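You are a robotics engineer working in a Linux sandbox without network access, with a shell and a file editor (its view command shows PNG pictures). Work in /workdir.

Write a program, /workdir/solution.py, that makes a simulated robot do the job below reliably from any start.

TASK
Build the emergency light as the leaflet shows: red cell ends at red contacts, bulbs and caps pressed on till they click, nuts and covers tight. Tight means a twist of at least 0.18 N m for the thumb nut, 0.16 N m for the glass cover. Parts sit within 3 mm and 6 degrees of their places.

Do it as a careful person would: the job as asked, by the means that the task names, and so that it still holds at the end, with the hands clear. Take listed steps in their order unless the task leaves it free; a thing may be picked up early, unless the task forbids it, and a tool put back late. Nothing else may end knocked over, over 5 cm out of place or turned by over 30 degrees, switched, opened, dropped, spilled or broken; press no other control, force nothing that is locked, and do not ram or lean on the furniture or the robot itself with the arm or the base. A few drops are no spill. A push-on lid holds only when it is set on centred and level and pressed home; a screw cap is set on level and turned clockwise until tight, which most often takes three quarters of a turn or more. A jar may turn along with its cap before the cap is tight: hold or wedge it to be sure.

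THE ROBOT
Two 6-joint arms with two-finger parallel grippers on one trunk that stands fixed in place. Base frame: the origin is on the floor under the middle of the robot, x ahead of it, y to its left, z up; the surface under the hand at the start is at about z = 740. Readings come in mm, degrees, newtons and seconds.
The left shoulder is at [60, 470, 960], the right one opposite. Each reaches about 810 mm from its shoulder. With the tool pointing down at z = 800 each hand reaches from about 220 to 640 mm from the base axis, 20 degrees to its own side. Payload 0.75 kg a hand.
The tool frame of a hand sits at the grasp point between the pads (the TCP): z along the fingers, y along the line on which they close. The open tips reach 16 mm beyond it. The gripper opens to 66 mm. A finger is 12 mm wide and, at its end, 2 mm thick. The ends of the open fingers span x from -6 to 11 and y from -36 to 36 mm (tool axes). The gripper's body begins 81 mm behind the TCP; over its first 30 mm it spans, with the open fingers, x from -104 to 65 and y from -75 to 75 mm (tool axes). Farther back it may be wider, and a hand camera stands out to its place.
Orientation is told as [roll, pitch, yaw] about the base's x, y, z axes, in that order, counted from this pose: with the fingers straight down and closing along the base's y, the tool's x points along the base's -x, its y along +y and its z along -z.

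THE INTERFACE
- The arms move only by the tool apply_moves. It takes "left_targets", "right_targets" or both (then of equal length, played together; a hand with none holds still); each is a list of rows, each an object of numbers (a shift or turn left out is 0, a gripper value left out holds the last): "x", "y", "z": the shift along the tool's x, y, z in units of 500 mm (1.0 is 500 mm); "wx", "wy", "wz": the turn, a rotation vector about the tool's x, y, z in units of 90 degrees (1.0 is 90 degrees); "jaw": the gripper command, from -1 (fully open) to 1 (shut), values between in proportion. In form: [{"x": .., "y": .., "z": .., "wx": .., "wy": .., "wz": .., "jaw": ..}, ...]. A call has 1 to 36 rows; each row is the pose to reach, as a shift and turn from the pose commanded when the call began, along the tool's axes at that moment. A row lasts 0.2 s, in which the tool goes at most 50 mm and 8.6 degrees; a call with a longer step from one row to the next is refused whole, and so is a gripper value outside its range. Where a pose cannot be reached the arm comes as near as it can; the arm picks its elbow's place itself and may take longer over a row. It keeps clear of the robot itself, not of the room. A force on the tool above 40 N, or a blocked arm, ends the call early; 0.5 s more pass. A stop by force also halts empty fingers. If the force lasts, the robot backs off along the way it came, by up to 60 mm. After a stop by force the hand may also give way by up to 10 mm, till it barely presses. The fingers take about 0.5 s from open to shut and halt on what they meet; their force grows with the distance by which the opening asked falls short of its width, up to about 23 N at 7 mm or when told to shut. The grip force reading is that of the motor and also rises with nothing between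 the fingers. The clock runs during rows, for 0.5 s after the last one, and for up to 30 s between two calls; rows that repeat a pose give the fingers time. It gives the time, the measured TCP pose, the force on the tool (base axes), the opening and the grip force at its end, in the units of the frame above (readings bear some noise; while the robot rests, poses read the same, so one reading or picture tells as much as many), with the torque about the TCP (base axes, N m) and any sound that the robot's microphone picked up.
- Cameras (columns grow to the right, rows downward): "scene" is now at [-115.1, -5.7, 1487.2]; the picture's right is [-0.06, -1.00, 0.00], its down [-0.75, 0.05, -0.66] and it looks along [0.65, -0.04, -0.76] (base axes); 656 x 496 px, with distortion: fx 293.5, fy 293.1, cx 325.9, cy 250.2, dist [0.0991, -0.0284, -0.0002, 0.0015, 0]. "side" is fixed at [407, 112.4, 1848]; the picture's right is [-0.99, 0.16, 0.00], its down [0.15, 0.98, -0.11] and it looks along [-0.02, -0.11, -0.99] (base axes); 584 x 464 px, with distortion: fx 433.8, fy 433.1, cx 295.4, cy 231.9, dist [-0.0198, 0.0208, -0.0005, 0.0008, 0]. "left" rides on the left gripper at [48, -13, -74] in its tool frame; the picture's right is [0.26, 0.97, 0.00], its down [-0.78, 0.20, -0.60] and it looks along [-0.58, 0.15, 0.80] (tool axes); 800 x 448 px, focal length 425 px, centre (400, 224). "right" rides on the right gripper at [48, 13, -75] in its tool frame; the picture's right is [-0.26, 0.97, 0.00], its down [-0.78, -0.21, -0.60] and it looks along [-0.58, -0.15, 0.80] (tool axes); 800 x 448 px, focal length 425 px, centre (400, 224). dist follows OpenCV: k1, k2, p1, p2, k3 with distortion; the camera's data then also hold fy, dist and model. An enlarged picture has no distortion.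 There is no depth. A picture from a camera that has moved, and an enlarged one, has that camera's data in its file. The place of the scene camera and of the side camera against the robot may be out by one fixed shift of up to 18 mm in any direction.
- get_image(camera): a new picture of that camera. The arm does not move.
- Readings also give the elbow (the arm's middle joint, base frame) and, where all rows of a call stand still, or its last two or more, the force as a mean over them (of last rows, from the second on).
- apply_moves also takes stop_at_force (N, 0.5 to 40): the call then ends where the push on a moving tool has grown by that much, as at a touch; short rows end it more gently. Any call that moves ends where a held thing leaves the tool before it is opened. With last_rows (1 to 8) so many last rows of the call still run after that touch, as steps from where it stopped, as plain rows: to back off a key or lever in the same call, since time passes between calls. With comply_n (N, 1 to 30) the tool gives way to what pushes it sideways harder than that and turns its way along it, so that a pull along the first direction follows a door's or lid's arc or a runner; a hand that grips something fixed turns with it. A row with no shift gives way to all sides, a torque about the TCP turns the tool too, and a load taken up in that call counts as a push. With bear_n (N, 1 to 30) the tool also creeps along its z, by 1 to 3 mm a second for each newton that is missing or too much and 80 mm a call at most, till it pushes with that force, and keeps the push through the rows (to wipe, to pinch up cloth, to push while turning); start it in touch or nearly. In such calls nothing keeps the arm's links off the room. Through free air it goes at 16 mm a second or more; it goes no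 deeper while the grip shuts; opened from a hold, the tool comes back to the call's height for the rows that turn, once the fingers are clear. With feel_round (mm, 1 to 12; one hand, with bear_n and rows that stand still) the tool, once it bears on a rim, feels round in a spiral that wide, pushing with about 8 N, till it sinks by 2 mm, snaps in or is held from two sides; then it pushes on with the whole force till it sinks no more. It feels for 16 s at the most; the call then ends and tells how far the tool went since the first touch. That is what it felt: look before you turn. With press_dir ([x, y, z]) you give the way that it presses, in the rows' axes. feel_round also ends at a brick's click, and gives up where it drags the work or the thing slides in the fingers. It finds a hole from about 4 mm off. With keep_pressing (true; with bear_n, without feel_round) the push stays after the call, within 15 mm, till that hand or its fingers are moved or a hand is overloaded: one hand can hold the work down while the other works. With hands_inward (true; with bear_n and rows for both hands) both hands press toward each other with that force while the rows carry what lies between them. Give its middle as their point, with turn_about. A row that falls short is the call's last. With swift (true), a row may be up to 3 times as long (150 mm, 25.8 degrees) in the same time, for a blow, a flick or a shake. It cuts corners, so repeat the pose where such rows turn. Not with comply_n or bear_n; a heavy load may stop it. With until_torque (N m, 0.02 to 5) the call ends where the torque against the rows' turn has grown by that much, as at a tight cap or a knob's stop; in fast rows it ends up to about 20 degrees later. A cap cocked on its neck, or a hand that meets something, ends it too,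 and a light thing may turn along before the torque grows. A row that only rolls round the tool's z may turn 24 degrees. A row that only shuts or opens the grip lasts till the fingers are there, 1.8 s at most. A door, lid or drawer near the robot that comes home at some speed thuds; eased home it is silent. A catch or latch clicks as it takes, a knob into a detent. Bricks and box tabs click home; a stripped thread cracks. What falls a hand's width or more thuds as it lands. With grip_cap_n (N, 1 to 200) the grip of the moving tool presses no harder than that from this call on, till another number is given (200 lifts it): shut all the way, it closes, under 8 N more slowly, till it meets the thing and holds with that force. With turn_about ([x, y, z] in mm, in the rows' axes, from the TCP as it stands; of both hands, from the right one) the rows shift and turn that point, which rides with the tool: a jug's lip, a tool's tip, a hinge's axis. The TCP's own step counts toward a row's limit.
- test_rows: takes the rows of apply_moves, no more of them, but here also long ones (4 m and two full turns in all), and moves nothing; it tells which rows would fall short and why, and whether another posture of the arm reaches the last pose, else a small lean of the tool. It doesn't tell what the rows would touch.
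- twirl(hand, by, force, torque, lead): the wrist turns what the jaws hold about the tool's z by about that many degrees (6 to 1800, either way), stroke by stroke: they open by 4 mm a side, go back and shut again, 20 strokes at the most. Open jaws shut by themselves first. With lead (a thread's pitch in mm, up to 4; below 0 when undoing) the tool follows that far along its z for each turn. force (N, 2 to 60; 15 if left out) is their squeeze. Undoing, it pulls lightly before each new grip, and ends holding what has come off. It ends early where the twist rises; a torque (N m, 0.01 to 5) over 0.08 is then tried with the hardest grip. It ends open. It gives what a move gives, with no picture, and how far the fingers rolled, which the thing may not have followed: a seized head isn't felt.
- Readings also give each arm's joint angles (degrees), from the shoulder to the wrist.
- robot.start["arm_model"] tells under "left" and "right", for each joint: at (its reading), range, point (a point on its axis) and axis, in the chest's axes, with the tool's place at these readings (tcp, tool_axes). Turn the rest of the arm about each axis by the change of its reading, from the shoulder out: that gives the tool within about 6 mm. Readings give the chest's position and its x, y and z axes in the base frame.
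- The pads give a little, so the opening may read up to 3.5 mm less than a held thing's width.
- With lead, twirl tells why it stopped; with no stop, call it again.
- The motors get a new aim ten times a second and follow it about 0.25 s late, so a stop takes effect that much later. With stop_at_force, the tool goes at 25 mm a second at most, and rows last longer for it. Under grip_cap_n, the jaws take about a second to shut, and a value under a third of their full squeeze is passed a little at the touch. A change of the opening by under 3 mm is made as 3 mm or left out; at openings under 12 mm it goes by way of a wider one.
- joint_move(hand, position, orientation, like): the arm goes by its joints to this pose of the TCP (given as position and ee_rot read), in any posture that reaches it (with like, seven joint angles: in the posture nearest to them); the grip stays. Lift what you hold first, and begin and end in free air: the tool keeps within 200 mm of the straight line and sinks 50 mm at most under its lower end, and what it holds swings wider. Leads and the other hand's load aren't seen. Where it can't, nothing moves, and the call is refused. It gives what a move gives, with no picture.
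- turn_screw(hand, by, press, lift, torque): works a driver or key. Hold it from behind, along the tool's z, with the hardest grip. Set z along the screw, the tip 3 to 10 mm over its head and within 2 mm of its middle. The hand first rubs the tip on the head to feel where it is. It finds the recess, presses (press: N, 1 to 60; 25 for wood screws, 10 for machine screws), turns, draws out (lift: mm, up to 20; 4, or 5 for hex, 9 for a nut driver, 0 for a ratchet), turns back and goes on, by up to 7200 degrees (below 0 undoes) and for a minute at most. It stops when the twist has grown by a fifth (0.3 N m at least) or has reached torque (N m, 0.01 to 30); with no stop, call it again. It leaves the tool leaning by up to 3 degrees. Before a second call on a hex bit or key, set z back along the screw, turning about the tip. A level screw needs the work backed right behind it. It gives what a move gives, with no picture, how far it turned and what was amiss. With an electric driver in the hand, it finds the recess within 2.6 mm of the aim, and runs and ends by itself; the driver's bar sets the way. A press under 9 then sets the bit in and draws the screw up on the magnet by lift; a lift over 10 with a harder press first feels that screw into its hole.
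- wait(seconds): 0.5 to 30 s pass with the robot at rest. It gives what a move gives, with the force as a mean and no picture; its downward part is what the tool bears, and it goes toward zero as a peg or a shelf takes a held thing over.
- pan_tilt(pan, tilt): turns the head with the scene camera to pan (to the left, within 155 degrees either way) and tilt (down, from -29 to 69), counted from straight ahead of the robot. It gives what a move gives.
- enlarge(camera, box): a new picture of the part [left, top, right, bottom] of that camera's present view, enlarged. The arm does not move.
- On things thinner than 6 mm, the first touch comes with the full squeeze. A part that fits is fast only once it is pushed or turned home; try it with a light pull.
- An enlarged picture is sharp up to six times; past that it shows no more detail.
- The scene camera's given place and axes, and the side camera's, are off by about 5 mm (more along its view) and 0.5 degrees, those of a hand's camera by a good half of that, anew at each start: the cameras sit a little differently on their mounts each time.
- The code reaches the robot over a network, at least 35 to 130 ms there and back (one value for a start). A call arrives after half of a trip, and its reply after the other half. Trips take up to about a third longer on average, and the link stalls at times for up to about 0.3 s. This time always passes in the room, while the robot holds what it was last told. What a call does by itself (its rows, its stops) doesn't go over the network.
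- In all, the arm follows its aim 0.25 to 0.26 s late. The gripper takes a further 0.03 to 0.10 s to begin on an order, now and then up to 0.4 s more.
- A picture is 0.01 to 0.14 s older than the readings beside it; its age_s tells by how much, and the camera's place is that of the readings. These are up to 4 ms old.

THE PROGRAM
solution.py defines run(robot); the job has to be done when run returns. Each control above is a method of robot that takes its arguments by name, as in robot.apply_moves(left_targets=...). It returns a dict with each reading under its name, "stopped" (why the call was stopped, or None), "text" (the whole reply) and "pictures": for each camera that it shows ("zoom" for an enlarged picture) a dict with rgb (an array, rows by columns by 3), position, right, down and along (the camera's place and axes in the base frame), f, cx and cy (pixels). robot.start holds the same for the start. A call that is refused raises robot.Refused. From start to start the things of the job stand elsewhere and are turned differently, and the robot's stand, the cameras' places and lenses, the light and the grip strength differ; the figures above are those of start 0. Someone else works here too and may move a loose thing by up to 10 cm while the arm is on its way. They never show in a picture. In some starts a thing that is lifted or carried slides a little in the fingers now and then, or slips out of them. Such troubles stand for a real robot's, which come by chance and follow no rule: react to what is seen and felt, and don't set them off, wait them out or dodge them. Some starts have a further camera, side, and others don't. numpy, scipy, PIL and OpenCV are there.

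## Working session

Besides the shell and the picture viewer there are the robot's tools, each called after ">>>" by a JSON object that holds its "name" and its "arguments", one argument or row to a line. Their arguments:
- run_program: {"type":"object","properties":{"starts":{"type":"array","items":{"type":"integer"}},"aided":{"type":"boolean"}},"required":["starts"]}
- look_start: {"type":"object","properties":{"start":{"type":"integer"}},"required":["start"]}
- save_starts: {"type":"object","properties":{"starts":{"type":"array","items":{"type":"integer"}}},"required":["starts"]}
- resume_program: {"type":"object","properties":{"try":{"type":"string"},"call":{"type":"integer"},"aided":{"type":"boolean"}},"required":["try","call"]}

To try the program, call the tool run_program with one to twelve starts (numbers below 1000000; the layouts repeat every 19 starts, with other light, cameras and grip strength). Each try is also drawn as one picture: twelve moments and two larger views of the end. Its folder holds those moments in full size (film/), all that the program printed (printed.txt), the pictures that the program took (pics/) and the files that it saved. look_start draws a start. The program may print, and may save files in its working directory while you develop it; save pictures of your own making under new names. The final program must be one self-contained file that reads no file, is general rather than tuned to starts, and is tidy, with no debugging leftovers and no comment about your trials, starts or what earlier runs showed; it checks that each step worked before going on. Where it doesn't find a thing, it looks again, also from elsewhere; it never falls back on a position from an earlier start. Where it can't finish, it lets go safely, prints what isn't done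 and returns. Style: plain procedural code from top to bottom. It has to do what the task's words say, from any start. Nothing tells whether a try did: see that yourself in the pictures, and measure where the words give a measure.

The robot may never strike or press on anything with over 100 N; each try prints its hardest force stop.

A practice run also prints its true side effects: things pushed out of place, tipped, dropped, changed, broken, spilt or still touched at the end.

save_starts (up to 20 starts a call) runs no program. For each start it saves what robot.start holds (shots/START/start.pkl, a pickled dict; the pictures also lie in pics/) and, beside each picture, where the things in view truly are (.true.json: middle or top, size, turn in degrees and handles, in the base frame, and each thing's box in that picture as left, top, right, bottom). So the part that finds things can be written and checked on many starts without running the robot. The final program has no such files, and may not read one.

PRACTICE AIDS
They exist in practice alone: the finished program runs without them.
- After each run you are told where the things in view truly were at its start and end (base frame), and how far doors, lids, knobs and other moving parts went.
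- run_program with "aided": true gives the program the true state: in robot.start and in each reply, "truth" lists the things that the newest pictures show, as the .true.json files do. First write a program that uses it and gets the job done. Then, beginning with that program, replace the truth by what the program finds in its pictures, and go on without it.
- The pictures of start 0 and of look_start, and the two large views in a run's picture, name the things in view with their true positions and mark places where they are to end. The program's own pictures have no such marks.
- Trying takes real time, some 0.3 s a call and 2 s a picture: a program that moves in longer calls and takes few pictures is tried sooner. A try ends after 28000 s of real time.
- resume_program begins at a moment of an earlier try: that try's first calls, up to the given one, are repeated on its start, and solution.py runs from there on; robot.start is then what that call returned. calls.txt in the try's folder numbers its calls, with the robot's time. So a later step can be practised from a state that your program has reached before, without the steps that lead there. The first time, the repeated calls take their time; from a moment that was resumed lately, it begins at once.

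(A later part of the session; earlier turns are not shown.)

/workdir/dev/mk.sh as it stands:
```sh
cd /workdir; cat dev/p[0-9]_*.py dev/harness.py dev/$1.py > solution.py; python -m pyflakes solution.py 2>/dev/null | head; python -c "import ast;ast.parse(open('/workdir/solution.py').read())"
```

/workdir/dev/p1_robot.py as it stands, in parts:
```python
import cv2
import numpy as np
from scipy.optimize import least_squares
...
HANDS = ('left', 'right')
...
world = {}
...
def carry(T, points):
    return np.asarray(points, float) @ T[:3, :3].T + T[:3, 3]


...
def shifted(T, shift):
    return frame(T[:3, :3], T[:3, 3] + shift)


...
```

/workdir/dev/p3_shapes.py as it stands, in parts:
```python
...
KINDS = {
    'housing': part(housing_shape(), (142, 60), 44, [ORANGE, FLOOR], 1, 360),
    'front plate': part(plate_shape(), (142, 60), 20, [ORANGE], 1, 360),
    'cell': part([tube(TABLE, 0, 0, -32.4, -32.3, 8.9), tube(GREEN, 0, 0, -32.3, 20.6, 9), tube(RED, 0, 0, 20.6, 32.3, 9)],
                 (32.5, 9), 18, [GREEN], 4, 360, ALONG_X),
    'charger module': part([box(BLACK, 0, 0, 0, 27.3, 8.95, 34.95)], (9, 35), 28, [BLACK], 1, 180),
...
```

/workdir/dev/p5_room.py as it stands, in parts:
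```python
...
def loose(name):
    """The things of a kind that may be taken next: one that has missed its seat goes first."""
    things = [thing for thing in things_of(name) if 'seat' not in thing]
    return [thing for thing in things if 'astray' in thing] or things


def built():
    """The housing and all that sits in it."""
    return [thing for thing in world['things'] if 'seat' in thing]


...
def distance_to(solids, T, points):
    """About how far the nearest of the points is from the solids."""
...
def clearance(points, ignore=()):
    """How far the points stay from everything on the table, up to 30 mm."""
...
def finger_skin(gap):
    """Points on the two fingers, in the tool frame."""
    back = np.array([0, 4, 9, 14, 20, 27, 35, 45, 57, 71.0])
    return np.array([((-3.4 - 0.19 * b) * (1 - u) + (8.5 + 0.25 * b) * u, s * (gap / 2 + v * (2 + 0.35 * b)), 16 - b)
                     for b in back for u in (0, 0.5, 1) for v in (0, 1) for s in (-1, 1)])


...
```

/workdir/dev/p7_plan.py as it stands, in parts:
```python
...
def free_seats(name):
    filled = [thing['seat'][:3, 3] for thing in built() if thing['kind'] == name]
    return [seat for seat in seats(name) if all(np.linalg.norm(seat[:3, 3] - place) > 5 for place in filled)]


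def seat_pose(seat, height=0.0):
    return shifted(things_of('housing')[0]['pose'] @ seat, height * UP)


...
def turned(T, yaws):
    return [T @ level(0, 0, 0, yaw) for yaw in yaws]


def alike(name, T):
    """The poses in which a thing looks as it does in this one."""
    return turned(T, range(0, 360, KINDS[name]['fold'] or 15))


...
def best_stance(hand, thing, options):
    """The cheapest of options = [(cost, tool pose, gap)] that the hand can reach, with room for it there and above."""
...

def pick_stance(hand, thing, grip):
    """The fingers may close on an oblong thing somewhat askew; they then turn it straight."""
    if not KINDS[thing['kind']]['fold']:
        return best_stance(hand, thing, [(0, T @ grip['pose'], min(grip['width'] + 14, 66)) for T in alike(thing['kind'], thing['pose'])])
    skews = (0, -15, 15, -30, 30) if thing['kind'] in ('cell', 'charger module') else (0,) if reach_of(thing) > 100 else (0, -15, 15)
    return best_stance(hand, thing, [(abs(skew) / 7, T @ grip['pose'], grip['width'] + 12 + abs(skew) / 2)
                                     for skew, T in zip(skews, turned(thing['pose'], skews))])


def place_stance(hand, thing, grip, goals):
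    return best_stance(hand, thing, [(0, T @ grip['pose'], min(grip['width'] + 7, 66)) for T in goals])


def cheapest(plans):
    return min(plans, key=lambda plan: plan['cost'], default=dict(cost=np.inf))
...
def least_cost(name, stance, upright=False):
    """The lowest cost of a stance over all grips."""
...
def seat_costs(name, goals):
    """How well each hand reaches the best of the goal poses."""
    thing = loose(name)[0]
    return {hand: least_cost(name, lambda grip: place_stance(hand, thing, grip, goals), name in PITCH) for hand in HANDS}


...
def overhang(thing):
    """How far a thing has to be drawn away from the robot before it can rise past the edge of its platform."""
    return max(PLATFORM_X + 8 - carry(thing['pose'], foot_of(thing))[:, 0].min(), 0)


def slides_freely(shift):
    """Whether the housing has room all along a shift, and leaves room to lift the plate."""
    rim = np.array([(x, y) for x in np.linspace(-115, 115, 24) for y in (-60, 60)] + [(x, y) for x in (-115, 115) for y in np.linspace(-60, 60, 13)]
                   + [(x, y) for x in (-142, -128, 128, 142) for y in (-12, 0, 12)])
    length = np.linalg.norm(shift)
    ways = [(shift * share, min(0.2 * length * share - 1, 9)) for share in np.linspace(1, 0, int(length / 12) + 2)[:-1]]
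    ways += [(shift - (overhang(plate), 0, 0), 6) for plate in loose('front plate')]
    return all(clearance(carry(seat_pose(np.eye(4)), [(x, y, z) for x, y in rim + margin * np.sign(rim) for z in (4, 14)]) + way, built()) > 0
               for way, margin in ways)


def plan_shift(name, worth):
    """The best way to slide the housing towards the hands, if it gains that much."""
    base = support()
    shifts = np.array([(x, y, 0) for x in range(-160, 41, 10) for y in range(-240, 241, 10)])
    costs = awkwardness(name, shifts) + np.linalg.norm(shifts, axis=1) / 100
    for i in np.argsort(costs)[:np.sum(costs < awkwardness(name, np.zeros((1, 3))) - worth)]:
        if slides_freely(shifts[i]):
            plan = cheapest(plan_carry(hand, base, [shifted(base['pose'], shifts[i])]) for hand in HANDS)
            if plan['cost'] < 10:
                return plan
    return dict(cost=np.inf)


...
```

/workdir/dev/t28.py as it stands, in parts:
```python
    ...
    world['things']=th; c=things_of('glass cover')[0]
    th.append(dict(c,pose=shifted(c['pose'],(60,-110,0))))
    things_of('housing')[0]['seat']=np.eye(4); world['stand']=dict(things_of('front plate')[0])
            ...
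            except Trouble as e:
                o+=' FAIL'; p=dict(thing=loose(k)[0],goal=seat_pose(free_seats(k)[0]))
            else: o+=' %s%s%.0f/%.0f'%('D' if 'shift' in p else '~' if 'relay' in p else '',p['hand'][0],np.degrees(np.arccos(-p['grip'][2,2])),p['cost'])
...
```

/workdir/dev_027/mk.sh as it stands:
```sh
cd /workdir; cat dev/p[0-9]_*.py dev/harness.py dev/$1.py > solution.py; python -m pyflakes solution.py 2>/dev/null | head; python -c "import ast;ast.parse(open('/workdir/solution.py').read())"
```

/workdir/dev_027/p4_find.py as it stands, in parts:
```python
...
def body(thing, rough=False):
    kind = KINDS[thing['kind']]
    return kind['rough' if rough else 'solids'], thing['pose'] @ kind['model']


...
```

```bash
cd /workdir && cat > /tmp/dbg.py <<'E'
src=open('dev/t28.py').read().replace("o+=' FAIL';","o+=' FAIL'; print([(t['kind'],t['pose'][:2,3].round()) for t in world['things'] if t['kind'] in ('housing','reflector','glass cover')], seat_costs(k,[T for seat in free_seats(k) for T in alike(k, seat_pose(seat))]), [least_cost(k,lambda g:pick_stance(h,loose(k)[0],g)) for h in HANDS]);")
exec(src)
E
python /tmp/dbg.py 0 7 | cut -c1-700; ls runs | head -40 | tr '\n' ' '
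```

```text
[('housing', array([ 393., -166.])), ('reflector', array([ 406., -105.])), ('reflector', array([ 535., -324.])), ('glass cover', array([ 487., -219.])), ('glass cover', array([ 547., -329.]))] {'left': inf, 'right': np.float64(0.0008693002308817171)} [inf, inf]
0  |cel Dl0/2[-50 100] l0/1 l8/2 l0/2 l0/3 |sur Dl0/0[-10  70] l0/1 |mai l0/2 |cha l16/2 |fro l0/0 |thu l0/1 l0/1 |bul Dl8/2[   0 -150] r0/1^r0 r32/6^l0 |ref Dr24/5[ -40 -180] r0/0 FAIL |gla r0/0 r0/0 9s
[('housing', array([419., -15.])), ('reflector', array([481., -94.])), ('reflector', array([430., -76.])), ('glass cover', array([ 563., -142.])), ('glass cover', array([ 623., -252.]))] {'left': np.float64(1.742195721535984e-05), 'right': np.float64(1.1982401521136865)} [inf, inf]
7  |cel Dl0/0[-50  50] l0/2 l0/3 l0/3 l0/3 |sur l8/2 |mai l8/3 |cha l0/1 |fro l0/0 |thu l0/1 l0/1 |bul l16/2^l0 l24/5^l0 |ref Dl16/4[  30 -180] r8/1 FAIL |gla ~r8/4 l0/0 ~r8/4 r0/0 9s
002_start1 003_start0 004_start0 005_start0 006_start5 007_start5 008_start5 009_start5 010_start5 011_start5 012_start24 012_start5 013_start5 014_start0 014_start100 014_start120 014_start140 014_start160 014_start180 014_start20 014_start40 014_start60 014_start80 015_start0 015_start5 016_start0 017_start0 018_start0 019_start18 020_start18 021_start18 022_start18 023_start18 024_start18 025_start18 026_start18 027_start0 027_start1 027_start2 027_start5 
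```

```bash
cd /workdir && cat > dev/ed.py <<'E'
def sub(f,a,b):
    f='/workdir/dev/'+[g for g in __import__('os').listdir('/workdir/dev') if g.startswith(f+'_') or g==f][0]
    s=open(f).read(); assert s.count(a)==1,(f,a,s.count(a)); open(f,'w').write(s.replace(a,b))
def cut(f,a,b,new):
    f='/workdir/dev/'+[g for g in __import__('os').listdir('/workdir/dev') if g.startswith(f+'_') or g==f][0]
    s=open(f).read(); assert s.count(a)==1,(f,a,s.count(a)); i=s.index(a); j=s.index(b,i) if b else len(s); open(f,'w').write(s[:i]+new+s[j:])
E
python - <<'E'
exec(open('/workdir/dev/ed.py').read())
cut('p7',"    ways = [(shift * share","def plan_shift",'''    ways = [(shift * share, min(0.2 * length * share - 5, 7)) for share in np.linspace(1, 0, int(length / 12) + 2)[1:-1]]
    ends = [(shift, 7)] + [(shift - (overhang(plate), 0, 0), 5) for plate in loose('front plate')]
    return all(clearance(carry(seat_pose(np.eye(4)), [(x, y, z) for x, y in rim + margin * np.sign(rim) for z in (8, 14)]) + way, built()) > 4
               for way, margin in ends + ways)


''')
cut('p7',"def pick_stance(","def place_stance",'''def pick_stance(hand, thing, grip):
    """The fingers may close on an oblong thing askew; they then turn it straight."""
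    if not KINDS[thing['kind']]['fold']:
        return best_stance(hand, thing, [(0, T @ grip['pose'], min(grip['width'] + 14, 66)) for T in alike(thing['kind'], thing['pose'])])
    most = {'cell': 50, 'charger module': 40, 'front plate': 0, 'housing': 0}.get(thing['kind'], 20)
    skews, options = range(-most, most + 1, 10), []
    for skew, T in zip(skews, turned(thing['pose'], skews)):
        gaps = (gap for gap in np.arange(grip['width'] + 12, 67, 4)
                if not skew or distance_to(*body(thing), carry(T @ grip['pose'], finger_skin(gap))) > 4.5)
        options += [(abs(skew) / 8 + (skew / 30) ** 2, T @ grip['pose'], gap) for gap in islice(gaps, 1)]
    return best_stance(hand, thing, options)


''')
sub('p1',"import cv2\n","from itertools import islice\n\nimport cv2\n")
sub('t28.py',"th.append(dict(c,pose=shifted(c['pose'],(60,-110,0))))","th.append(dict(c,pose=shifted(c['pose'],(0,-260,0))))")
E
time (python dev/t28.py 6 7 8 9 10 11 12 & python dev/t28.py 13 14 15 16 17 18 3; wait)
```

```text
13  |cel Dl0/0[-40  40] l0/1 l0/2 l0/2 l0/3 |sur l16/5 |mai l8/3 |cha l0/1 |fro l0/0 |thu Dl0/1[-10 100] l0/1 l0/2 |bul Dl8/2[   0 -170] r0/1^r0 Dr8/2[  40 -140] r0/1^r0 |ref r0/0 r0/0 |gla r0/1 ~r24/6 r0/0 8s
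6  |cel Dl0/0[-40  40] l0/1 l0/2 l16/5 ~l40/23 l0/2 |sur l8/3 |mai l0/2 |cha l0/1 |fro l0/0 |thu Dl8/2[ -10 -120] l0/1 Dl8/1[  0 190] l0/1 |bul l8/2^l0 ~r0/4 l0/1^l0 |ref ~r0/3 l0/0 ~r0/3 l0/0 |gla ~r0/3 l0/0 ~r24/6 l0/0 22s
14  |cel Dl0/0[-60  60] l0/1 l0/2 l0/3 Dl0/0[ 0 50] l16/7 |sur l0/1 |mai l0/2 |cha l0/0 |fro l0/0 |thu l0/1 l0/1 |bul ~r0/4 l0/1^l0 ~r8/5 l0/1^l0 |ref ~r0/3 l0/0 ~r0/3 l0/0 |gla ~r0/3 l0/0 ~r24/6 l0/0 17s
7  |cel Dl0/0[-50  50] l0/2 l0/3 l0/3 l0/3 |sur l8/2 |mai l8/3 |cha l0/1 |fro l0/0 |thu l0/1 l0/1 |bul l16/2^l0 l24/5^l0 |ref r24/4 Dl32/7[  10 -210] r8/1 |gla r0/0 ~r8/4 l0/0 7s
15  |cel Dl0/0[-20  50] l0/1 l0/2 l0/2 l0/3 |sur Dl0/0[ 0 70] l0/1 |mai l0/2 |cha l0/1 |fro l0/0 |thu l0/1 l0/1 |bul l8/2^l0 l24/6^l0 |ref ~r0/3 l0/0 ~r0/3 l0/0 |gla ~r0/3 l0/0 ~r0/3 l0/0 8s
16  |cel Dl0/0[-30  10] l0/1 l0/2 l0/2 l0/2 |sur l16/3 |mai l0/2 |cha l0/1 |fro Dl0/0[  0 100] l0/0 |thu l0/1 l0/2 |bul l16/4^l0 l32/7^l0 |ref Dl16/2[ -10 -210] r0/0 r24/2 |gla r0/0 ~r0/4 l0/0 10s
8  |cel Dr0/0[-60  20] l0/2 l0/3 l0/3 l24/7 |sur ~l32/11 r0/1 |mai l24/12 |cha l24/4 |fro r8/1 |thu l0/1 ~l16/8 r0/1 |bul Dr8/1[-10 -30] r0/1^r0 r8/3^l0 |ref r0/0 r16/1 |gla r0/0 ~r24/6 l0/0 43s
17  |cel Dl0/0[-20  90] l0/1 l0/2 l0/3 l24/10 |sur l0/1 |mai l0/2 |cha l0/1 |fro l0/0 |thu l0/1 l0/2 |bul l8/2^l0 r32/6^l0 |ref Dl16/3[ -10 -170] r0/0 r24/3 |gla r0/0 ~r32/9 l0/0 48s
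18  |cel Dl0/0[-30  50] l0/1 l0/2 l0/3 l0/3 |sur l0/1 |mai l0/3 |cha l0/1 |fro l0/0 |thu l0/1 ~l0/7 r0/1 |bul r16/3^l0 l32/6^l0 |ref l8/0 r16/1 |gla Dl24/7[ -10 -170] r0/0 r0/0 9s
9  |cel Dl0/1[-20  10] l0/2 l8/3 l8/4 Dr8/2[-20 -99] ~l16/11 r0/3 |sur ~l0/5 r0/1 |mai ~l8/7 r0/2 |cha ~l0/4 r0/1 |fro r8/1 |thu l0/2 ~l0/6 r0/1 |bul Dr24/4[ 0 60] Dl24/4[ 10 180] ~r0/5 l0/1^l0 ~r8/5 l0/1^l0 |ref ~r0/3 l0/0 r48/10 |gla ~r8/4 l0/0 ~r32/9 l0/0 52s
3  |cel Dr8/1[-10  80] l0/1 l0/2 l0/3 l0/4 |sur Dl0/0[  0 150] l0/1 |mai ~l24/10 l0/2 |cha l40/13 |fro l0/0 |thu l0/1 l0/1 |bul Dl16/3[ -10 -210] r0/1^r0 r16/3^l0 |ref r0/0 r16/1 |gla r0/0 ~r16/4 l0/0 24s
10  |cel Dl8/1[-90   0] l0/1 l0/2 l16/5 l16/11 |sur l0/1 |mai l0/2 |cha l0/1 |fro l0/1 |thu Dl0/1[-20 130] l0/1 l0/1 |bul Dl16/2[  20 -180] r0/1^r0 r24/5^l0 |ref Dr16/3[   0 -130] r0/0 r0/0 |gla r0/0 ~r16/5 r0/0 39s
11  |cel Dr8/1[-30  60] l0/2 l0/3 l8/4 l32/14 |sur ~l0/8 r24/4 |mai ~l0/12 Dl0/0[-20 170] l0/2 |cha l32/11 |fro l0/0 |thu l0/1 l0/1 |bul Dl8/2[  10 -180] r0/1^r0 r24/5^l0 |ref Dr16/3[   0 -130] r0/0 r48/11 |gla r0/0 r0/0 103s
12  |cel Dl0/0[-20  80] l0/1 l0/3 l0/3 l8/4 |sur l16/4 |mai l0/2 |cha l0/1 |fro l0/0 |thu l0/1 l0/2 |bul l24/4^l0 ~r0/5 l8/2^l0 |ref ~r0/3 l8/0 r40/7 |gla ~r0/4 l0/0 ~r8/4 l0/0 9s
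real	4m35.853s
user	6m38.783s
sys	0m0.155s
```

```bash
cd /workdir && sh dev/mk.sh full && cat > dev/nt.sh <<'E'
# compact notes: sh dev/nt.sh RUNDIR [from to]
awk -v a=${2:-0} -v b=${3:-99999} '$1>=a && $1<=b' /workdir/runs/$1/notes.txt | grep -v ' sight \|in hand 0.[5-9]\|work 0.[7-9]\|route\|hover .* 0.[6-9]\|closed\|CHECK\|misfits\|survey\|stroke' | cut -d' ' -f1,3- | cut -c1-150
E
```

```text
(no output)
```

>>> {"name": "run_program", "arguments": {
  "starts": [0,25]
}}

```text
start 0: the program ran to its end; ended at 1880 s after 1253 calls; force stops 23, the hardest at 40 N; side effects: none; picture: runs/029_start0/film.png
truly, at the start (base frame, mm): emergency light housing middle [493.0, -6.0, 770.0], turned -102.0 degrees; battery cell middle [331.0, 426.0, 749.0], turned 174.0 degrees; battery cell middle [500.0, 296.0, 754.0], turned 0.0 degrees; battery cell middle [500.0, 254.0, 754.0], turned 0.0 degrees; battery cell middle [341.0, 189.0, 749.0], turned -2.0 degrees; charger module middle [246.0, 323.0, 754.0], turned -158.0 degrees; mains terminal middle [286.0, 251.0, 749.0], turned -81.0 degrees; surge module middle [566.0, 391.0, 752.0], turned 28.0 degrees; front plate middle [280.0, -9.0, 765.0], turned -88.0 degrees; spot reflector middle [345.0, -327.0, 757.0], turned -176.0 degrees; spot reflector middle [535.0, -324.0, 757.0], turned 98.0 degrees; thumb nut middle [269.0, 176.0, 752.0], turned 88.0 degrees; spot bulb middle [363.0, -193.0, 753.0], turned -20.0 degrees; glass cover middle [487.0, -219.0, 760.0], turned -73.0 degrees; thumb nut middle [325.0, 338.0, 752.0], turned 99.0 degrees; spot bulb middle [269.0, -227.0, 753.0], turned -85.0 degrees
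truly, at the end (base frame, mm): emergency light housing middle [384.0, 38.0, 770.0], turned -103.0 degrees; battery cell middle [395.0, 90.0, 761.0], turned 167.0 degrees; battery cell middle [403.0, 122.0, 761.0], turned -13.0 degrees; battery cell middle [381.0, 25.0, 761.0], turned 167.0 degrees; battery cell middle [388.0, 57.0, 761.0], turned -13.0 degrees; charger module middle [374.0, -7.0, 766.0], turned 77.0 degrees; mains terminal middle [340.0, -37.0, 761.0], turned 77.0 degrees; surge module middle [393.0, -49.0, 764.0], turned 77.0 degrees; front plate middle [383.0, 39.0, 797.0], turned -103.0 degrees; spot reflector middle [397.0, 100.0, 805.0], turned 55.0 degrees; spot reflector middle [370.0, -22.0, 805.0], turned 130.0 degrees; thumb nut middle [356.0, -89.0, 800.0], turned 85.0 degrees; spot bulb middle [370.0, -21.0, 801.0], turned -18.0 degrees; glass cover middle [370.0, -21.0, 808.0], turned 133.0 degrees; thumb nut middle [413.0, 165.0, 800.0], turned 25.0 degrees; spot bulb middle [397.0, 100.0, 801.0], turned 141.0 degrees
Trying again: something has slipped out of the left hand.
Trying again: the green cap has not clicked.
Trying again: the reflector is not where it was.
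The emergency light is built.

start 25: the program ran to its end; ended at 520 s after 313 calls; force stops 0; side effects: none; picture: runs/029_start25/film.png
truly, at the start (base frame, mm): emergency light housing middle [516.0, 120.0, 770.0], turned -89.0 degrees; battery cell middle [560.0, 437.0, 754.0], turned -9.0 degrees; battery cell middle [741.0, 378.0, 749.0], turned -79.0 degrees; battery cell middle [547.0, 354.0, 754.0], turned -9.0 degrees; battery cell middle [631.0, 295.0, 749.0], turned 100.0 degrees; charger module middle [423.0, 375.0, 754.0], turned 21.0 degrees; mains terminal middle [301.0, 533.0, 749.0], turned -155.0 degrees; surge module middle [552.0, 573.0, 752.0], turned -119.0 degrees; front plate middle [334.0, 134.0, 765.0], turned -86.0 degrees; spot reflector middle [545.0, -233.0, 757.0], turned 93.0 degrees; spot reflector middle [438.0, -292.0, 757.0], turned 148.0 degrees; thumb nut middle [479.0, 325.0, 752.0], turned -108.0 degrees; spot bulb middle [350.0, -53.0, 753.0], turned 176.0 degrees; glass cover middle [599.0, -128.0, 760.0], turned -175.0 degrees; thumb nut middle [365.0, 387.0, 752.0], turned -111.0 degrees; spot bulb middle [466.0, -135.0, 753.0], turned 14.0 degrees
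truly, at the end (base frame, mm): emergency light housing middle [474.0, 154.0, 770.0], turned -91.0 degrees; battery cell middle [474.0, 174.0, 761.0], turned -2.0 degrees; battery cell middle [474.0, 141.0, 761.0], turned 178.0 degrees; battery cell middle [475.0, 240.0, 761.0], turned -2.0 degrees; battery cell middle [476.0, 207.0, 761.0], turned 178.0 degrees; charger module middle [423.0, 375.0, 754.0], turned 21.0 degrees; mains terminal middle [446.0, 72.0, 761.0], turned -91.0 degrees; surge module middle [500.0, 71.0, 764.0], turned -91.0 degrees; front plate middle [334.0, 134.0, 765.0], turned -86.0 degrees; spot reflector middle [545.0, -233.0, 757.0], turned 93.0 degrees; spot reflector middle [438.0, -292.0, 757.0], turned 148.0 degrees; thumb nut middle [479.0, 325.0, 752.0], turned -108.0 degrees; spot bulb middle [350.0, -53.0, 753.0], turned 176.0 degrees; glass cover middle [599.0, -128.0, 760.0], turned -175.0 degrees; thumb nut middle [365.0, 387.0, 752.0], turned -111.0 degrees; spot bulb middle [466.0, -135.0, 753.0], turned 14.0 degrees
Trying again: the charger module is not where it was.
Trying again: the charger module is not where it was.
Trying again: the charger module is not where it was.
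Trying again: the charger module is not where it was.
Trying again: the charger module is not where it was.
Trying again: the charger module is not where it was.
Trying again: the charger module is not where it was.
Stopped: the charger module is not where it was. Not done: charger module, front plate, thumb nut, green cap, red cap, bulb, reflector, glass cover.
```

```bash
cd /workdir; sh dev/nt.sh 029_start25 | head -70
```

```text
53 ===== cell left shift 0.35 0.00 [516.9 119.4] [476.9 159.4] [39.9 38.3 86.7 3.3 56.3 -49.0]
66 towed [-1.6 -5.2 0.2 -0.2 0.4 -2.1]
70 ===== cell left  3.27 0.00 [564.1 441.2] [476.1 173.5] [33.9 46.1 74.6 3.5 60.9 32.3]
88 in 0 [-0.8 0.2 16.5 0.1 0.3 -0.1] [2.6 -1.4 6.8 -0.1 -0.7 -0.8] [-3.3 2.5 17.0]
90 in hand 0.45 [-1.3 0.4 -0.3 -0.0 -0.4 -0.6] 16.60 [4.5 4.0 3.6 3.1]
93 in 1 [-1.2 -0.1 20.0 -0.1 0.3 -0.2] [1.8 0.7 1.6 -0.0 -0.2 0.3] [-11.1 7.6 8.7]
97 seen cell 0.96 [-0.2 0.6 -0.9 0.0 0.0 -0.6]
97 ===== cell left  5.00 16.00 [632.1 294.1] [477.1 207.0] [34.3 36.3 95.8 -11.3 36.8 43.8]
115 in 0 [-0.5 0.1 17.8 0.1 0.0 -0.1] [1.3 -0.0 0.1 -0.1 -0.2 -0.3] [-3.1 1.4 9.3]
119 seen cell 0.95 [2.8 0.7 -1.6 0.0 0.0 -0.3]
119 ===== cell left  5.36 8.00 [551.0 357.4] [477.7 239.8] [28.9 36.7 93.7 -1.9 44.2 31.1]
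135 in 0 [0.3 1.2 19.3 0.1 0.4 0.2] [-0.7 0.6 0.2 0.2 -0.3 0.1] [3.9 -1.3 4.8]
139 seen cell 0.96 [-0.8 0.5 -0.4 0.0 0.0 -0.5]
139 ===== cell left relay 22.87 40.00 [743.8 380.0] [460.0 480.0] [-2.3 57.8 64.2 2.5 99.4 -2.0]
155 down [-2.5 -0.2 -2.1 -0.0 0.2 -0.3]
158 ===== cell left  2.49 0.00 [457.5 479.8] [475.0 141.5] [36.8 49.3 68.1 3.6 63.9 35.3]
172 in 0 [0.9 -0.4 18.7 -0.1 -0.3 0.2] [1.6 0.1 0.5 -0.2 -0.3 -0.2] [4.6 -4.4 7.9]
176 seen cell 0.95 [1.4 0.6 -1.4 0.0 0.0 -0.5]
176 ===== surge module left  2.71 8.00 [554.0 575.2] [501.4 70.4] [42.4 59.3 47.0 -2.0 69.2 42.8]
192 in 0 [-0.9 0.4 4.9 0.3 0.4 0.1] [0.7 -0.1 -0.8 -0.2 -0.1 0.0] [1.2 0.1 6.4]
196 seen surge module 0.91 [-0.2 -0.4 -0.0 0.0 0.0 0.1]
203 touch left 15.95 [0.7 -0.8 0.1 -0.3 -0.3 0.2] [0.4 -0.6 6.3]
204 ===== mains terminal left  2.37 0.00 [301.6 533.3] [447.5 72.1] [44.1 54.5 56.8 3.7 70.2 42.5]
218 in 0 [0.7 0.3 7.9 -0.0 0.3 0.4] [-0.0 -0.6 1.0 -0.1 0.2 0.2] [7.2 -6.3 11.1]
222 seen mains terminal 0.96 [0.1 0.5 0.1 0.0 -0.0 -0.0]
227 touch left 0.07 [1.2 -1.2 0.3 -0.1 -0.2 -0.1] [0.0 -0.2 4.7]
228 ===== charger module left  10.54 24.00 [226.2 617.2] [474.4 108.4] [46.3 42.3 84.4 -23.8 40.6 -116.0]
231 hover charger module 0.44 [14.2 -6.6 0.0 0.0 0.0 -0.3]
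231 TROUBLE the charger module is not where it was
239 ===== charger module left  11.16 24.00 [226.0 615.7] [474.4 108.4] [46.3 42.3 84.4 -23.8 40.6 -116.0]
241 ===== charger module left  8.61 24.00 [238.0 607.6] [474.4 108.4] [46.3 42.3 84.4 -23.8 40.6 -116.0]
243 hover charger module 0.43 [4.0 -13.5 -0.0 0.0 -0.0 -0.0]
243 TROUBLE the charger module is not where it was
251 ===== charger module left  11.17 24.00 [226.1 616.5] [474.4 108.4] [46.3 42.3 84.4 -23.8 40.6 -116.0]
253 hover charger module 0.46 [12.0 -8.7 0.0 -0.0 0.0 -0.2]
253 ===== charger module left  8.61 24.00 [238.1 607.8] [474.4 108.4] [46.3 42.3 84.4 -23.8 40.6 -116.0]
255 hover charger module 0.43 [4.0 -7.7 0.0 -0.0 -0.0 -0.1]
255 TROUBLE the charger module is not where it was
263 ===== charger module left  11.16 24.00 [226.0 615.2] [474.4 108.4] [46.3 42.3 84.4 -23.8 40.6 -116.0]
265 ===== charger module left  8.61 24.00 [238.0 606.7] [474.4 108.4] [46.3 42.3 84.4 -23.8 40.6 -116.0]
267 hover charger module 0.44 [3.9 -10.5 -0.0 0.0 -0.0 -0.1]
267 TROUBLE the charger module is not where it was
275 ===== charger module left  11.17 24.00 [226.1 616.5] [474.4 108.4] [46.3 42.3 84.4 -23.8 40.6 -116.0]
277 hover charger module 0.39 [11.4 0.1 0.0 0.0 0.0 -0.2]
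277 TROUBLE the charger module is not where it was
285 ===== charger module left  11.17 24.00 [226.0 616.2] [474.4 108.4] [46.3 42.3 84.4 -23.8 40.6 -116.0]
287 hover charger module 0.53 [12.2 3.2 0.0 0.0 0.0 -0.3]
287 ===== charger module left  8.59 24.00 [238.2 619.4] [474.4 108.4] [46.3 42.3 84.4 -23.8 40.6 -116.0]
289 hover charger module 0.44 [3.8 -5.8 -0.0 0.0 -0.0 -0.0]
289 TROUBLE the charger module is not where it was
297 ===== charger module left  11.17 24.00 [226.0 616.3] [474.4 108.4] [46.3 42.3 84.4 -23.8 40.6 -116.0]
299 hover charger module 0.50 [12.2 7.5 0.0 0.0 0.0 -0.3]
299 ===== charger module left  8.59 24.00 [238.2 623.8] [474.4 108.4] [46.3 42.3 84.4 -23.8 40.6 -116.0]
301 hover charger module 0.44 [3.6 -9.3 -0.0 -0.0 -0.0 -0.0]
301 TROUBLE the charger module is not where it was
309 ===== charger module left  11.16 24.00 [226.0 615.7] [474.4 108.4] [46.3 42.3 84.4 -23.8 40.6 -116.0]
311 hover charger module 0.41 [11.8 -9.7 0.0 -0.0 0.0 -0.3]
311 TROUBLE the charger module is not where it was
313 END 401.39 167.91
```

View /workdir/runs/029_start0/film.png

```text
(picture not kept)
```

```bash
cd /workdir && sh dev/nt.sh 029_start0 | grep -v ' seen .* 0.[89]\| press [0-9]* .* 0$' | cut -c1-135 | awk '{ if ($2=="=====") print $1,$3,$4,$5,$6,$7,$8,$9,$10,$11,$12; else print }' | sed -n 1,175p
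```

```text
46 cell right shift 1.23 8.00 [496.3 -6.3] [446.3 43.7] [56.2
58 towed [15.4 -17.4 -0.6 -0.3 0.0 -3.6]
62 cell left shift 0.29 0.00 [464.6 20.2] [454.6 40.2] [50.8
94 towed [-4.8 -3.6 0.9 0.2 -0.3 -1.4]
98 cell left 1.88 0.00 [335.7 425.2] [465.3 86.5] [43.3 55.7
116 in 0 [-0.6 0.8 17.7 0.0 0.2 0.1] [1.4 -0.1 -0.9 0.0 -0.0 -0.1] [-14.3 15.4 7.1]
120 cell left 2.34 0.00 [507.0 296.7] [475.6 117.4] [40.2 52.8
139 in 0 [0.5 0.4 18.1 0.1 0.2 0.3] [-0.4 -0.2 1.4 -0.3 -0.1 0.0] [-3.6 3.7 8.5]
143 cell left 2.61 0.00 [343.0 188.6] [455.7 54.6] [46.3 60.0
161 in 0 [-1.1 -1.5 18.8 -0.1 -0.1 0.1] [2.5 -2.2 6.5 -0.7 -0.5 -0.9] [-16.3 17.6 12.6]
166 in 1 [1.6 -0.3 17.6 0.1 -0.2 0.1] [0.5 -0.4 4.1 0.0 0.2 -0.0] [2.3 -2.5 13.7]
171 in 2 [0.3 0.6 16.6 0.2 0.1 -0.1] [2.0 -1.4 4.2 -0.2 -0.4 -0.1] [0.9 -1.2 10.9]
172 felt [-2.0 1.9 -4.3 -0.5 -0.8 0.7]
176 cell left 6.04 8.00 [506.7 254.4] [445.5 23.2] [50.9 56.8
194 in 0 [-0.8 -0.3 19.4 -0.1 -0.1 0.0] [-0.3 -0.6 -0.9 0.0 -0.1 -0.1] [-13.6 16.5 5.6]
198 surge module left 7.08 32.00 [573.0 391.3] [450.9 -51.2] [59.6
215 in 0 [0.1 0.4 6.8 0.5 -0.5 -0.1] [2.1 0.2 -0.7 -0.3 -0.2 0.5] [-5.0 9.0 5.8]
225 touch right 0.33 [0.5 0.1 0.4 0.3 -0.3 -0.2] [10.1 10.4 10.3]
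226 mains terminal left 4.36 16.00 [290.6 251.4] [399.4 -35.0] [59.9
244 in 0 [0.4 0.1 6.6 -0.1 0.2 0.1] [0.9 -0.4 0.6 0.1 -0.4 0.0] [-1.2 2.0 11.3]
254 touch right 0.51 [0.1 -0.0 0.1 -0.0 -0.1 -0.1] [-3.7 -5.0 6.5]
255 charger module left 2.81 16.00 [250.6 324.1] [435.4 -8.0] [55.2
270 in 0 [-0.2 -0.8 7.9 -0.8 0.3 0.0] [-0.0 -0.4 2.0 0.1 0.0 -0.2] [-14.0 20.7 7.7]
279 touch left 15.86 [0.7 0.0 0.5 -0.1 -0.2 0.1] [-7.1 9.6 6.2]
280 front plate left 0.95 8.00 [283.4 -8.6] [449.2 35.7] [49.5
297 in 0 [0.3 0.2 21.4 -0.0 -0.1 0.1] [1.3 -0.9 0.2 -0.1 -0.2 0.0] [-4.2 3.2 5.8]
305 thumb nut left shift 1.35 8.00 [450.4 34.7] [410.4 64.7]
317 towed [2.9 1.3 0.0 0.1 -0.0 0.7]
321 thumb nut left 1.03 0.00 [329.7 337.9] [451.6 190.1] [35.6
336 in 0 [-0.1 0.2 13.5 0.2 0.2 0.3] [-0.0 -1.0 5.6 -0.0 0.2 -0.2] [3.9 -3.8 8.7]
393 twists [0.0 14.7 21.0 12.7 10.3 6.7 16.7 13.7] 24.50
423 TROUBLE something has slipped out of the left hand
430 refound (0.77 0.76 0.07)
450 twists [0.0 10.0 24.3 30.7] 24.50
453 thumb nut left relay 5.14 0.00 [272.5 176.3] [250.0 0.0]
464 down [1.2 -1.5 -0.6 -0.2 -0.0 -0.2]
467 thumb nut right 1.08 0.00 [251.2 -1.5] [379.8 -56.9] [52.8
483 in 0 [-0.5 -0.3 13.1 -0.1 0.0 -0.2] [0.8 0.3 5.7 0.2 -0.1 0.2] [-2.3 -3.1 6.9]
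541 twists [0.0 21.7 18.0 14.7 8.0 10.7 23.3 36.7] 24.50
545 green cap right 6.09 24.00 [413.1 -243.0] [427.5 66.5] [57.6
558 in hand 0.00 [0.0 0.0 0.0 -0.0 0.0 -0.0] 14.40 [0.0 -0.7 -0.9 -1.1]
560 in 0 [0.3 1.0 10.7 0.2 -0.4 0.2] [-0.6 0.7 1.7 0.3 -0.0 -0.2] [0.3 1.0 7.1]
564 seen green cap 0.00 [0.0 0.0 0.0 0.0 0.0 0.0]
572 touch left 0.52 [-0.0 -0.6 1.4 -0.0 -0.2 -0.0] [6.9 -7.7 13.2]
581 seen green cap 0.00 [0.8 -0.1 0.0 0.0 0.0 0.0]
586 touch left 0.01 [0.6 0.1 1.6 -0.2 -0.3 0.2] [8.7 -9.6 13.4]
595 seen green cap 0.00 [0.8 -0.0 0.0 0.0 0.0 0.0]
600 touch left 0.03 [-0.2 0.5 1.5 -0.1 -0.0 0.0] [8.0 -8.8 12.7]
609 seen green cap 0.75 [1.0 -0.2 0.0 -0.0 -0.0 -0.0]
609 TROUBLE the green cap has not clicked
614 green cap left 2.05 0.00 [427.0 65.7] [427.0 65.7] [47.8
622 STOP [47.7 48.5 56.0 -0.2 80.6 4.9] [47.8 45.5 54.8 -0.1 82.9 4.9] [4.4 -3.9 2.3]
633 in 0 [-0.4 -0.2 7.1 0.1 -0.3 0.0] [-0.1 -0.3 1.2 -0.3 0.1 0.1] [-2.9 3.1 5.6]
637 seen green cap 0.75 [1.2 -0.3 0.0 -0.0 -0.0 -0.0]
642 touch left 0.04 [0.5 -0.6 1.6 -0.2 -0.2 0.0] [1.7 -2.0 10.0]
643 press 7 [-0.6 0.5 -1.2] [7.9 -8.1 12.6] 1
647 seen green cap 0.00 [0.3 -0.2 0.0 0.0 0.0 0.0]
647 red cap left shift 1.61 8.00 [412.1 73.9] [402.1 43.9]
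655 towed [10.3 30.7 0.1 2.3 1.1 0.8]
659 red cap left shift 1.60 8.00 [412.2 74.0] [402.2 44.0]
667 towed [10.1 30.4 0.0 1.5 1.2 0.2]
671 red cap left shift 1.60 8.00 [412.4 73.8] [402.4 43.8]
678 towed [9.9 30.6 0.5 2.1 1.2 0.5]
682 red cap left shift 1.61 8.00 [412.4 74.0] [402.4 44.0]
691 towed [10.6 30.6 -0.9 2.3 1.3 1.0]
695 red cap left shift 1.60 8.00 [412.3 73.9] [402.3 43.9]
704 towed [9.8 30.9 -0.1 2.4 1.3 0.5]
708 red cap left shift 1.60 8.00 [412.3 74.0] [402.3 44.0]
716 towed [10.1 30.7 -0.1 2.0 0.9 0.6]
720 red cap left shift 1.60 8.00 [412.5 74.1] [402.5 44.1]
728 towed [9.8 30.5 0.1 2.0 1.4 0.6]
732 red cap left shift 1.60 8.00 [412.5 74.0] [402.5 44.0]
740 towed [10.4 30.0 0.3 1.9 0.9 0.9]
744 red cap left shift 1.60 8.00 [412.8 73.4] [402.8 43.4]
754 towed [10.0 30.7 -0.1 2.1 0.9 1.0]
758 red cap left shift 1.60 8.00 [412.8 73.4] [402.8 43.4]
766 towed [10.2 30.7 -0.6 2.1 0.9 1.0]
770 red cap left shift 1.60 8.00 [413.1 73.3] [403.1 43.3]
778 towed [9.8 30.8 -0.6 2.2 1.3 1.2]
782 red cap left shift 1.60 8.00 [412.9 73.5] [402.9 43.5]
789 towed [9.9 30.6 -0.4 1.9 1.2 0.7]
793 red cap left shift 1.60 8.00 [413.2 73.8] [403.2 43.8]
803 towed [9.3 30.4 -0.1 1.9 1.2 0.6]
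807 red cap left shift 1.60 8.00 [412.8 73.5] [402.8 43.5]
814 towed [9.9 30.4 0.1 1.6 0.9 0.4]
818 red cap left shift 1.60 8.00 [412.9 73.4] [402.9 43.4]
825 towed [9.8 30.6 0.2 1.8 1.3 0.4]
829 red cap left shift 1.61 8.00 [413.0 73.3] [403.0 43.3]
838 towed [9.6 30.8 -0.4 2.0 1.2 0.7]
842 red cap left shift 1.61 8.00 [413.0 73.4] [403.0 43.4]
850 towed [9.5 30.6 0.2 2.1 1.6 0.5]
854 red cap left shift 1.60 8.00 [413.0 73.3] [403.0 43.3]
861 towed [9.7 30.7 0.1 1.7 1.3 0.5]
865 red cap left shift 1.61 8.00 [413.2 73.3] [403.2 43.3]
873 towed [10.4 30.7 -1.1 2.2 0.8 1.1]
877 red cap left shift 1.60 8.00 [413.3 73.4] [403.3 43.4]
884 towed [9.6 30.5 0.2 1.7 1.2 0.5]
888 red cap left shift 1.60 8.00 [413.0 73.6] [403.0 43.6]
895 towed [9.8 30.2 0.1 2.0 1.4 0.5]
899 red cap left shift 1.60 8.00 [413.1 73.3] [403.1 43.3]
909 towed [12.6 24.5 0.5 1.3 0.2 1.2]
913 red cap left shift 0.16 0.00 [415.4 67.3] [395.4 47.3]
923 towed [19.9 20.2 0.6 1.4 -0.2 0.7]
927 red cap left shift 0.15 0.00 [415.4 67.2] [395.4 47.2]
938 towed [20.6 20.5 -0.2 1.4 -0.2 1.3]
942 red cap left shift 0.15 0.00 [415.4 67.2] [395.4 47.2]
952 towed [20.6 20.4 0.1 1.1 -0.7 1.4]
956 red cap left shift 0.16 0.00 [415.5 67.0] [395.5 47.0]
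980 towed [-8.5 -7.4 1.0 -0.1 -0.5 -1.1]
984 red cap right 3.59 8.00 [340.1 -254.6] [371.1 42.6] [59.0
1000 in 0 [-0.1 -0.8 8.8 -0.2 0.1 -0.2] [0.2 0.4 1.1 0.5 -0.3 0.3] [7.2 11.1 9.0]
1012 touch left 0.26 [0.4 -0.3 2.6 -0.4 -0.3 -0.1] [-1.8 2.9 8.4]
1013 press 7 [0.0 0.7 -0.9] [3.0 -3.3 11.6] 1
1017 bulb right 1.25 0.00 [365.7 -192.5] [373.3 -21.4] [55.5 49.2
1035 in 0 [0.2 -0.5 10.3 0.0 0.0 -0.1] [0.3 -0.3 0.3 0.0 -0.1 0.0] [2.6 1.7 8.0]
1039 seen bulb 0.78 [0.1 0.3 0.2 -0.0 0.1 -0.0]
1045 touch right 0.13 [0.8 0.5 2.0 0.3 -0.2 0.1] [4.4 6.3 10.3]
1047 press 12 [-0.3 -0.8 -1.2] [-1.2 -1.8 14.1] 1
1051 seen bulb 0.75 [-0.0 -0.0 0.1 0.0 -0.0 -0.0]
1051 bulb right 6.31 32.00 [270.5 -226.1] [400.6 99.9] [56.0 54.1
1066 in 0 [-1.3 0.1 11.7 -0.1 0.2 0.2] [0.5 0.9 5.4 0.3 -0.1 0.2] [0.1 -1.7 10.3]
1069 in 1 [-0.3 -0.8 10.6 -0.4 -0.0 0.1] [0.8 2.6 5.8 0.7 -0.2 -0.1] [-2.6 -4.5 10.8]
1072 in 2 [-0.1 0.3 9.6 -0.1 -0.2 -0.1] [0.5 1.3 1.8 0.6 -0.3 -0.2] [-2.9 -5.2 5.1]
1085 touch left 0.25 [0.8 -1.3 1.9 -0.2 -0.3 -0.1] [-0.5 0.6 9.2]
1087 press 12 [0.0 0.2 -1.3] [-0.5 1.1 19.0] 1
1091 seen bulb 0.77 [-0.1 0.1 0.1 -0.0 0.0 -0.0]
1091 reflector right 0.05 0.00 [536.4 -326.0] [373.7 -21.4] [55.5 48.8
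1105 in 0 [0.6 -0.8 14.3 -0.0 -0.1 -0.1] [0.7 -0.6 0.9 0.1 -0.2 -0.0] [2.2 4.6 10.4]
1109 seen reflector 0.77 [0.6 -0.5 0.4 0.0 -0.0 -4.1]
1109 reflector right 4.77 32.00 [344.9 -326.9] [400.5 99.7] [56.0 53.5
1112 hover reflector 0.42 [3.2 -0.5 0.4 -0.0 0.0 4.7]
1112 TROUBLE the reflector is not where it was
1117 reflector right 4.76 32.00 [345.2 -326.4] [400.5 99.7] [56.0 53.5
1119 hover reflector 0.51 [2.8 -1.1 0.5 -0.0 0.0 -4.3]
1134 in 0 [0.8 -0.4 12.2 -0.2 0.0 0.1] [1.0 2.5 10.5 0.9 0.0 0.2] [-2.7 -6.1 17.0]
1139 in 1 [-0.5 0.2 11.5 -0.0 0.1 -0.0] [0.2 1.5 2.1 0.4 -0.0 -0.2] [2.7 2.5 9.2]
1143 seen reflector 0.72 [0.3 1.2 0.3 0.0 0.0 -0.0]
1143 glass cover right 0.06 0.00 [488.8 -219.3] [373.8 -20.9] [55.6
1159 in 0 [0.4 -0.1 13.0 0.0 0.1 0.0] [-0.5 -0.1 6.3 -0.0 0.0 0.1] [1.2 2.7 10.6]
1183 twists [0.0 32.0] 55.40
1187 seen glass cover 0.77 [0.1 0.0 0.4 0.0 0.0 -0.2]
1187 glass cover right relay 4.68 16.00 [621.2 -299.9] [280.0 120.0]
1202 down [1.1 0.5 1.3 0.0 -0.1 0.0]
1205 glass cover left 0.00 0.00 [281.1 120.5] [400.4 99.2] [47.4
1219 work 0.60 [-0.4 -0.2 -0.2 0.1 0.1 0.2]
1224 in 0 [-0.4 0.3 11.9 0.1 -0.1 -0.3] [-1.0 1.0 5.7 0.4 0.2 -0.2] [-2.5 1.2 13.4]
1248 twists [0.0 31.7] 56.20
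1252 seen glass cover 0.72 [-0.4 0.2 0.3 0.0 -0.0 2.4]
1253 END 1260.48 120.28
```

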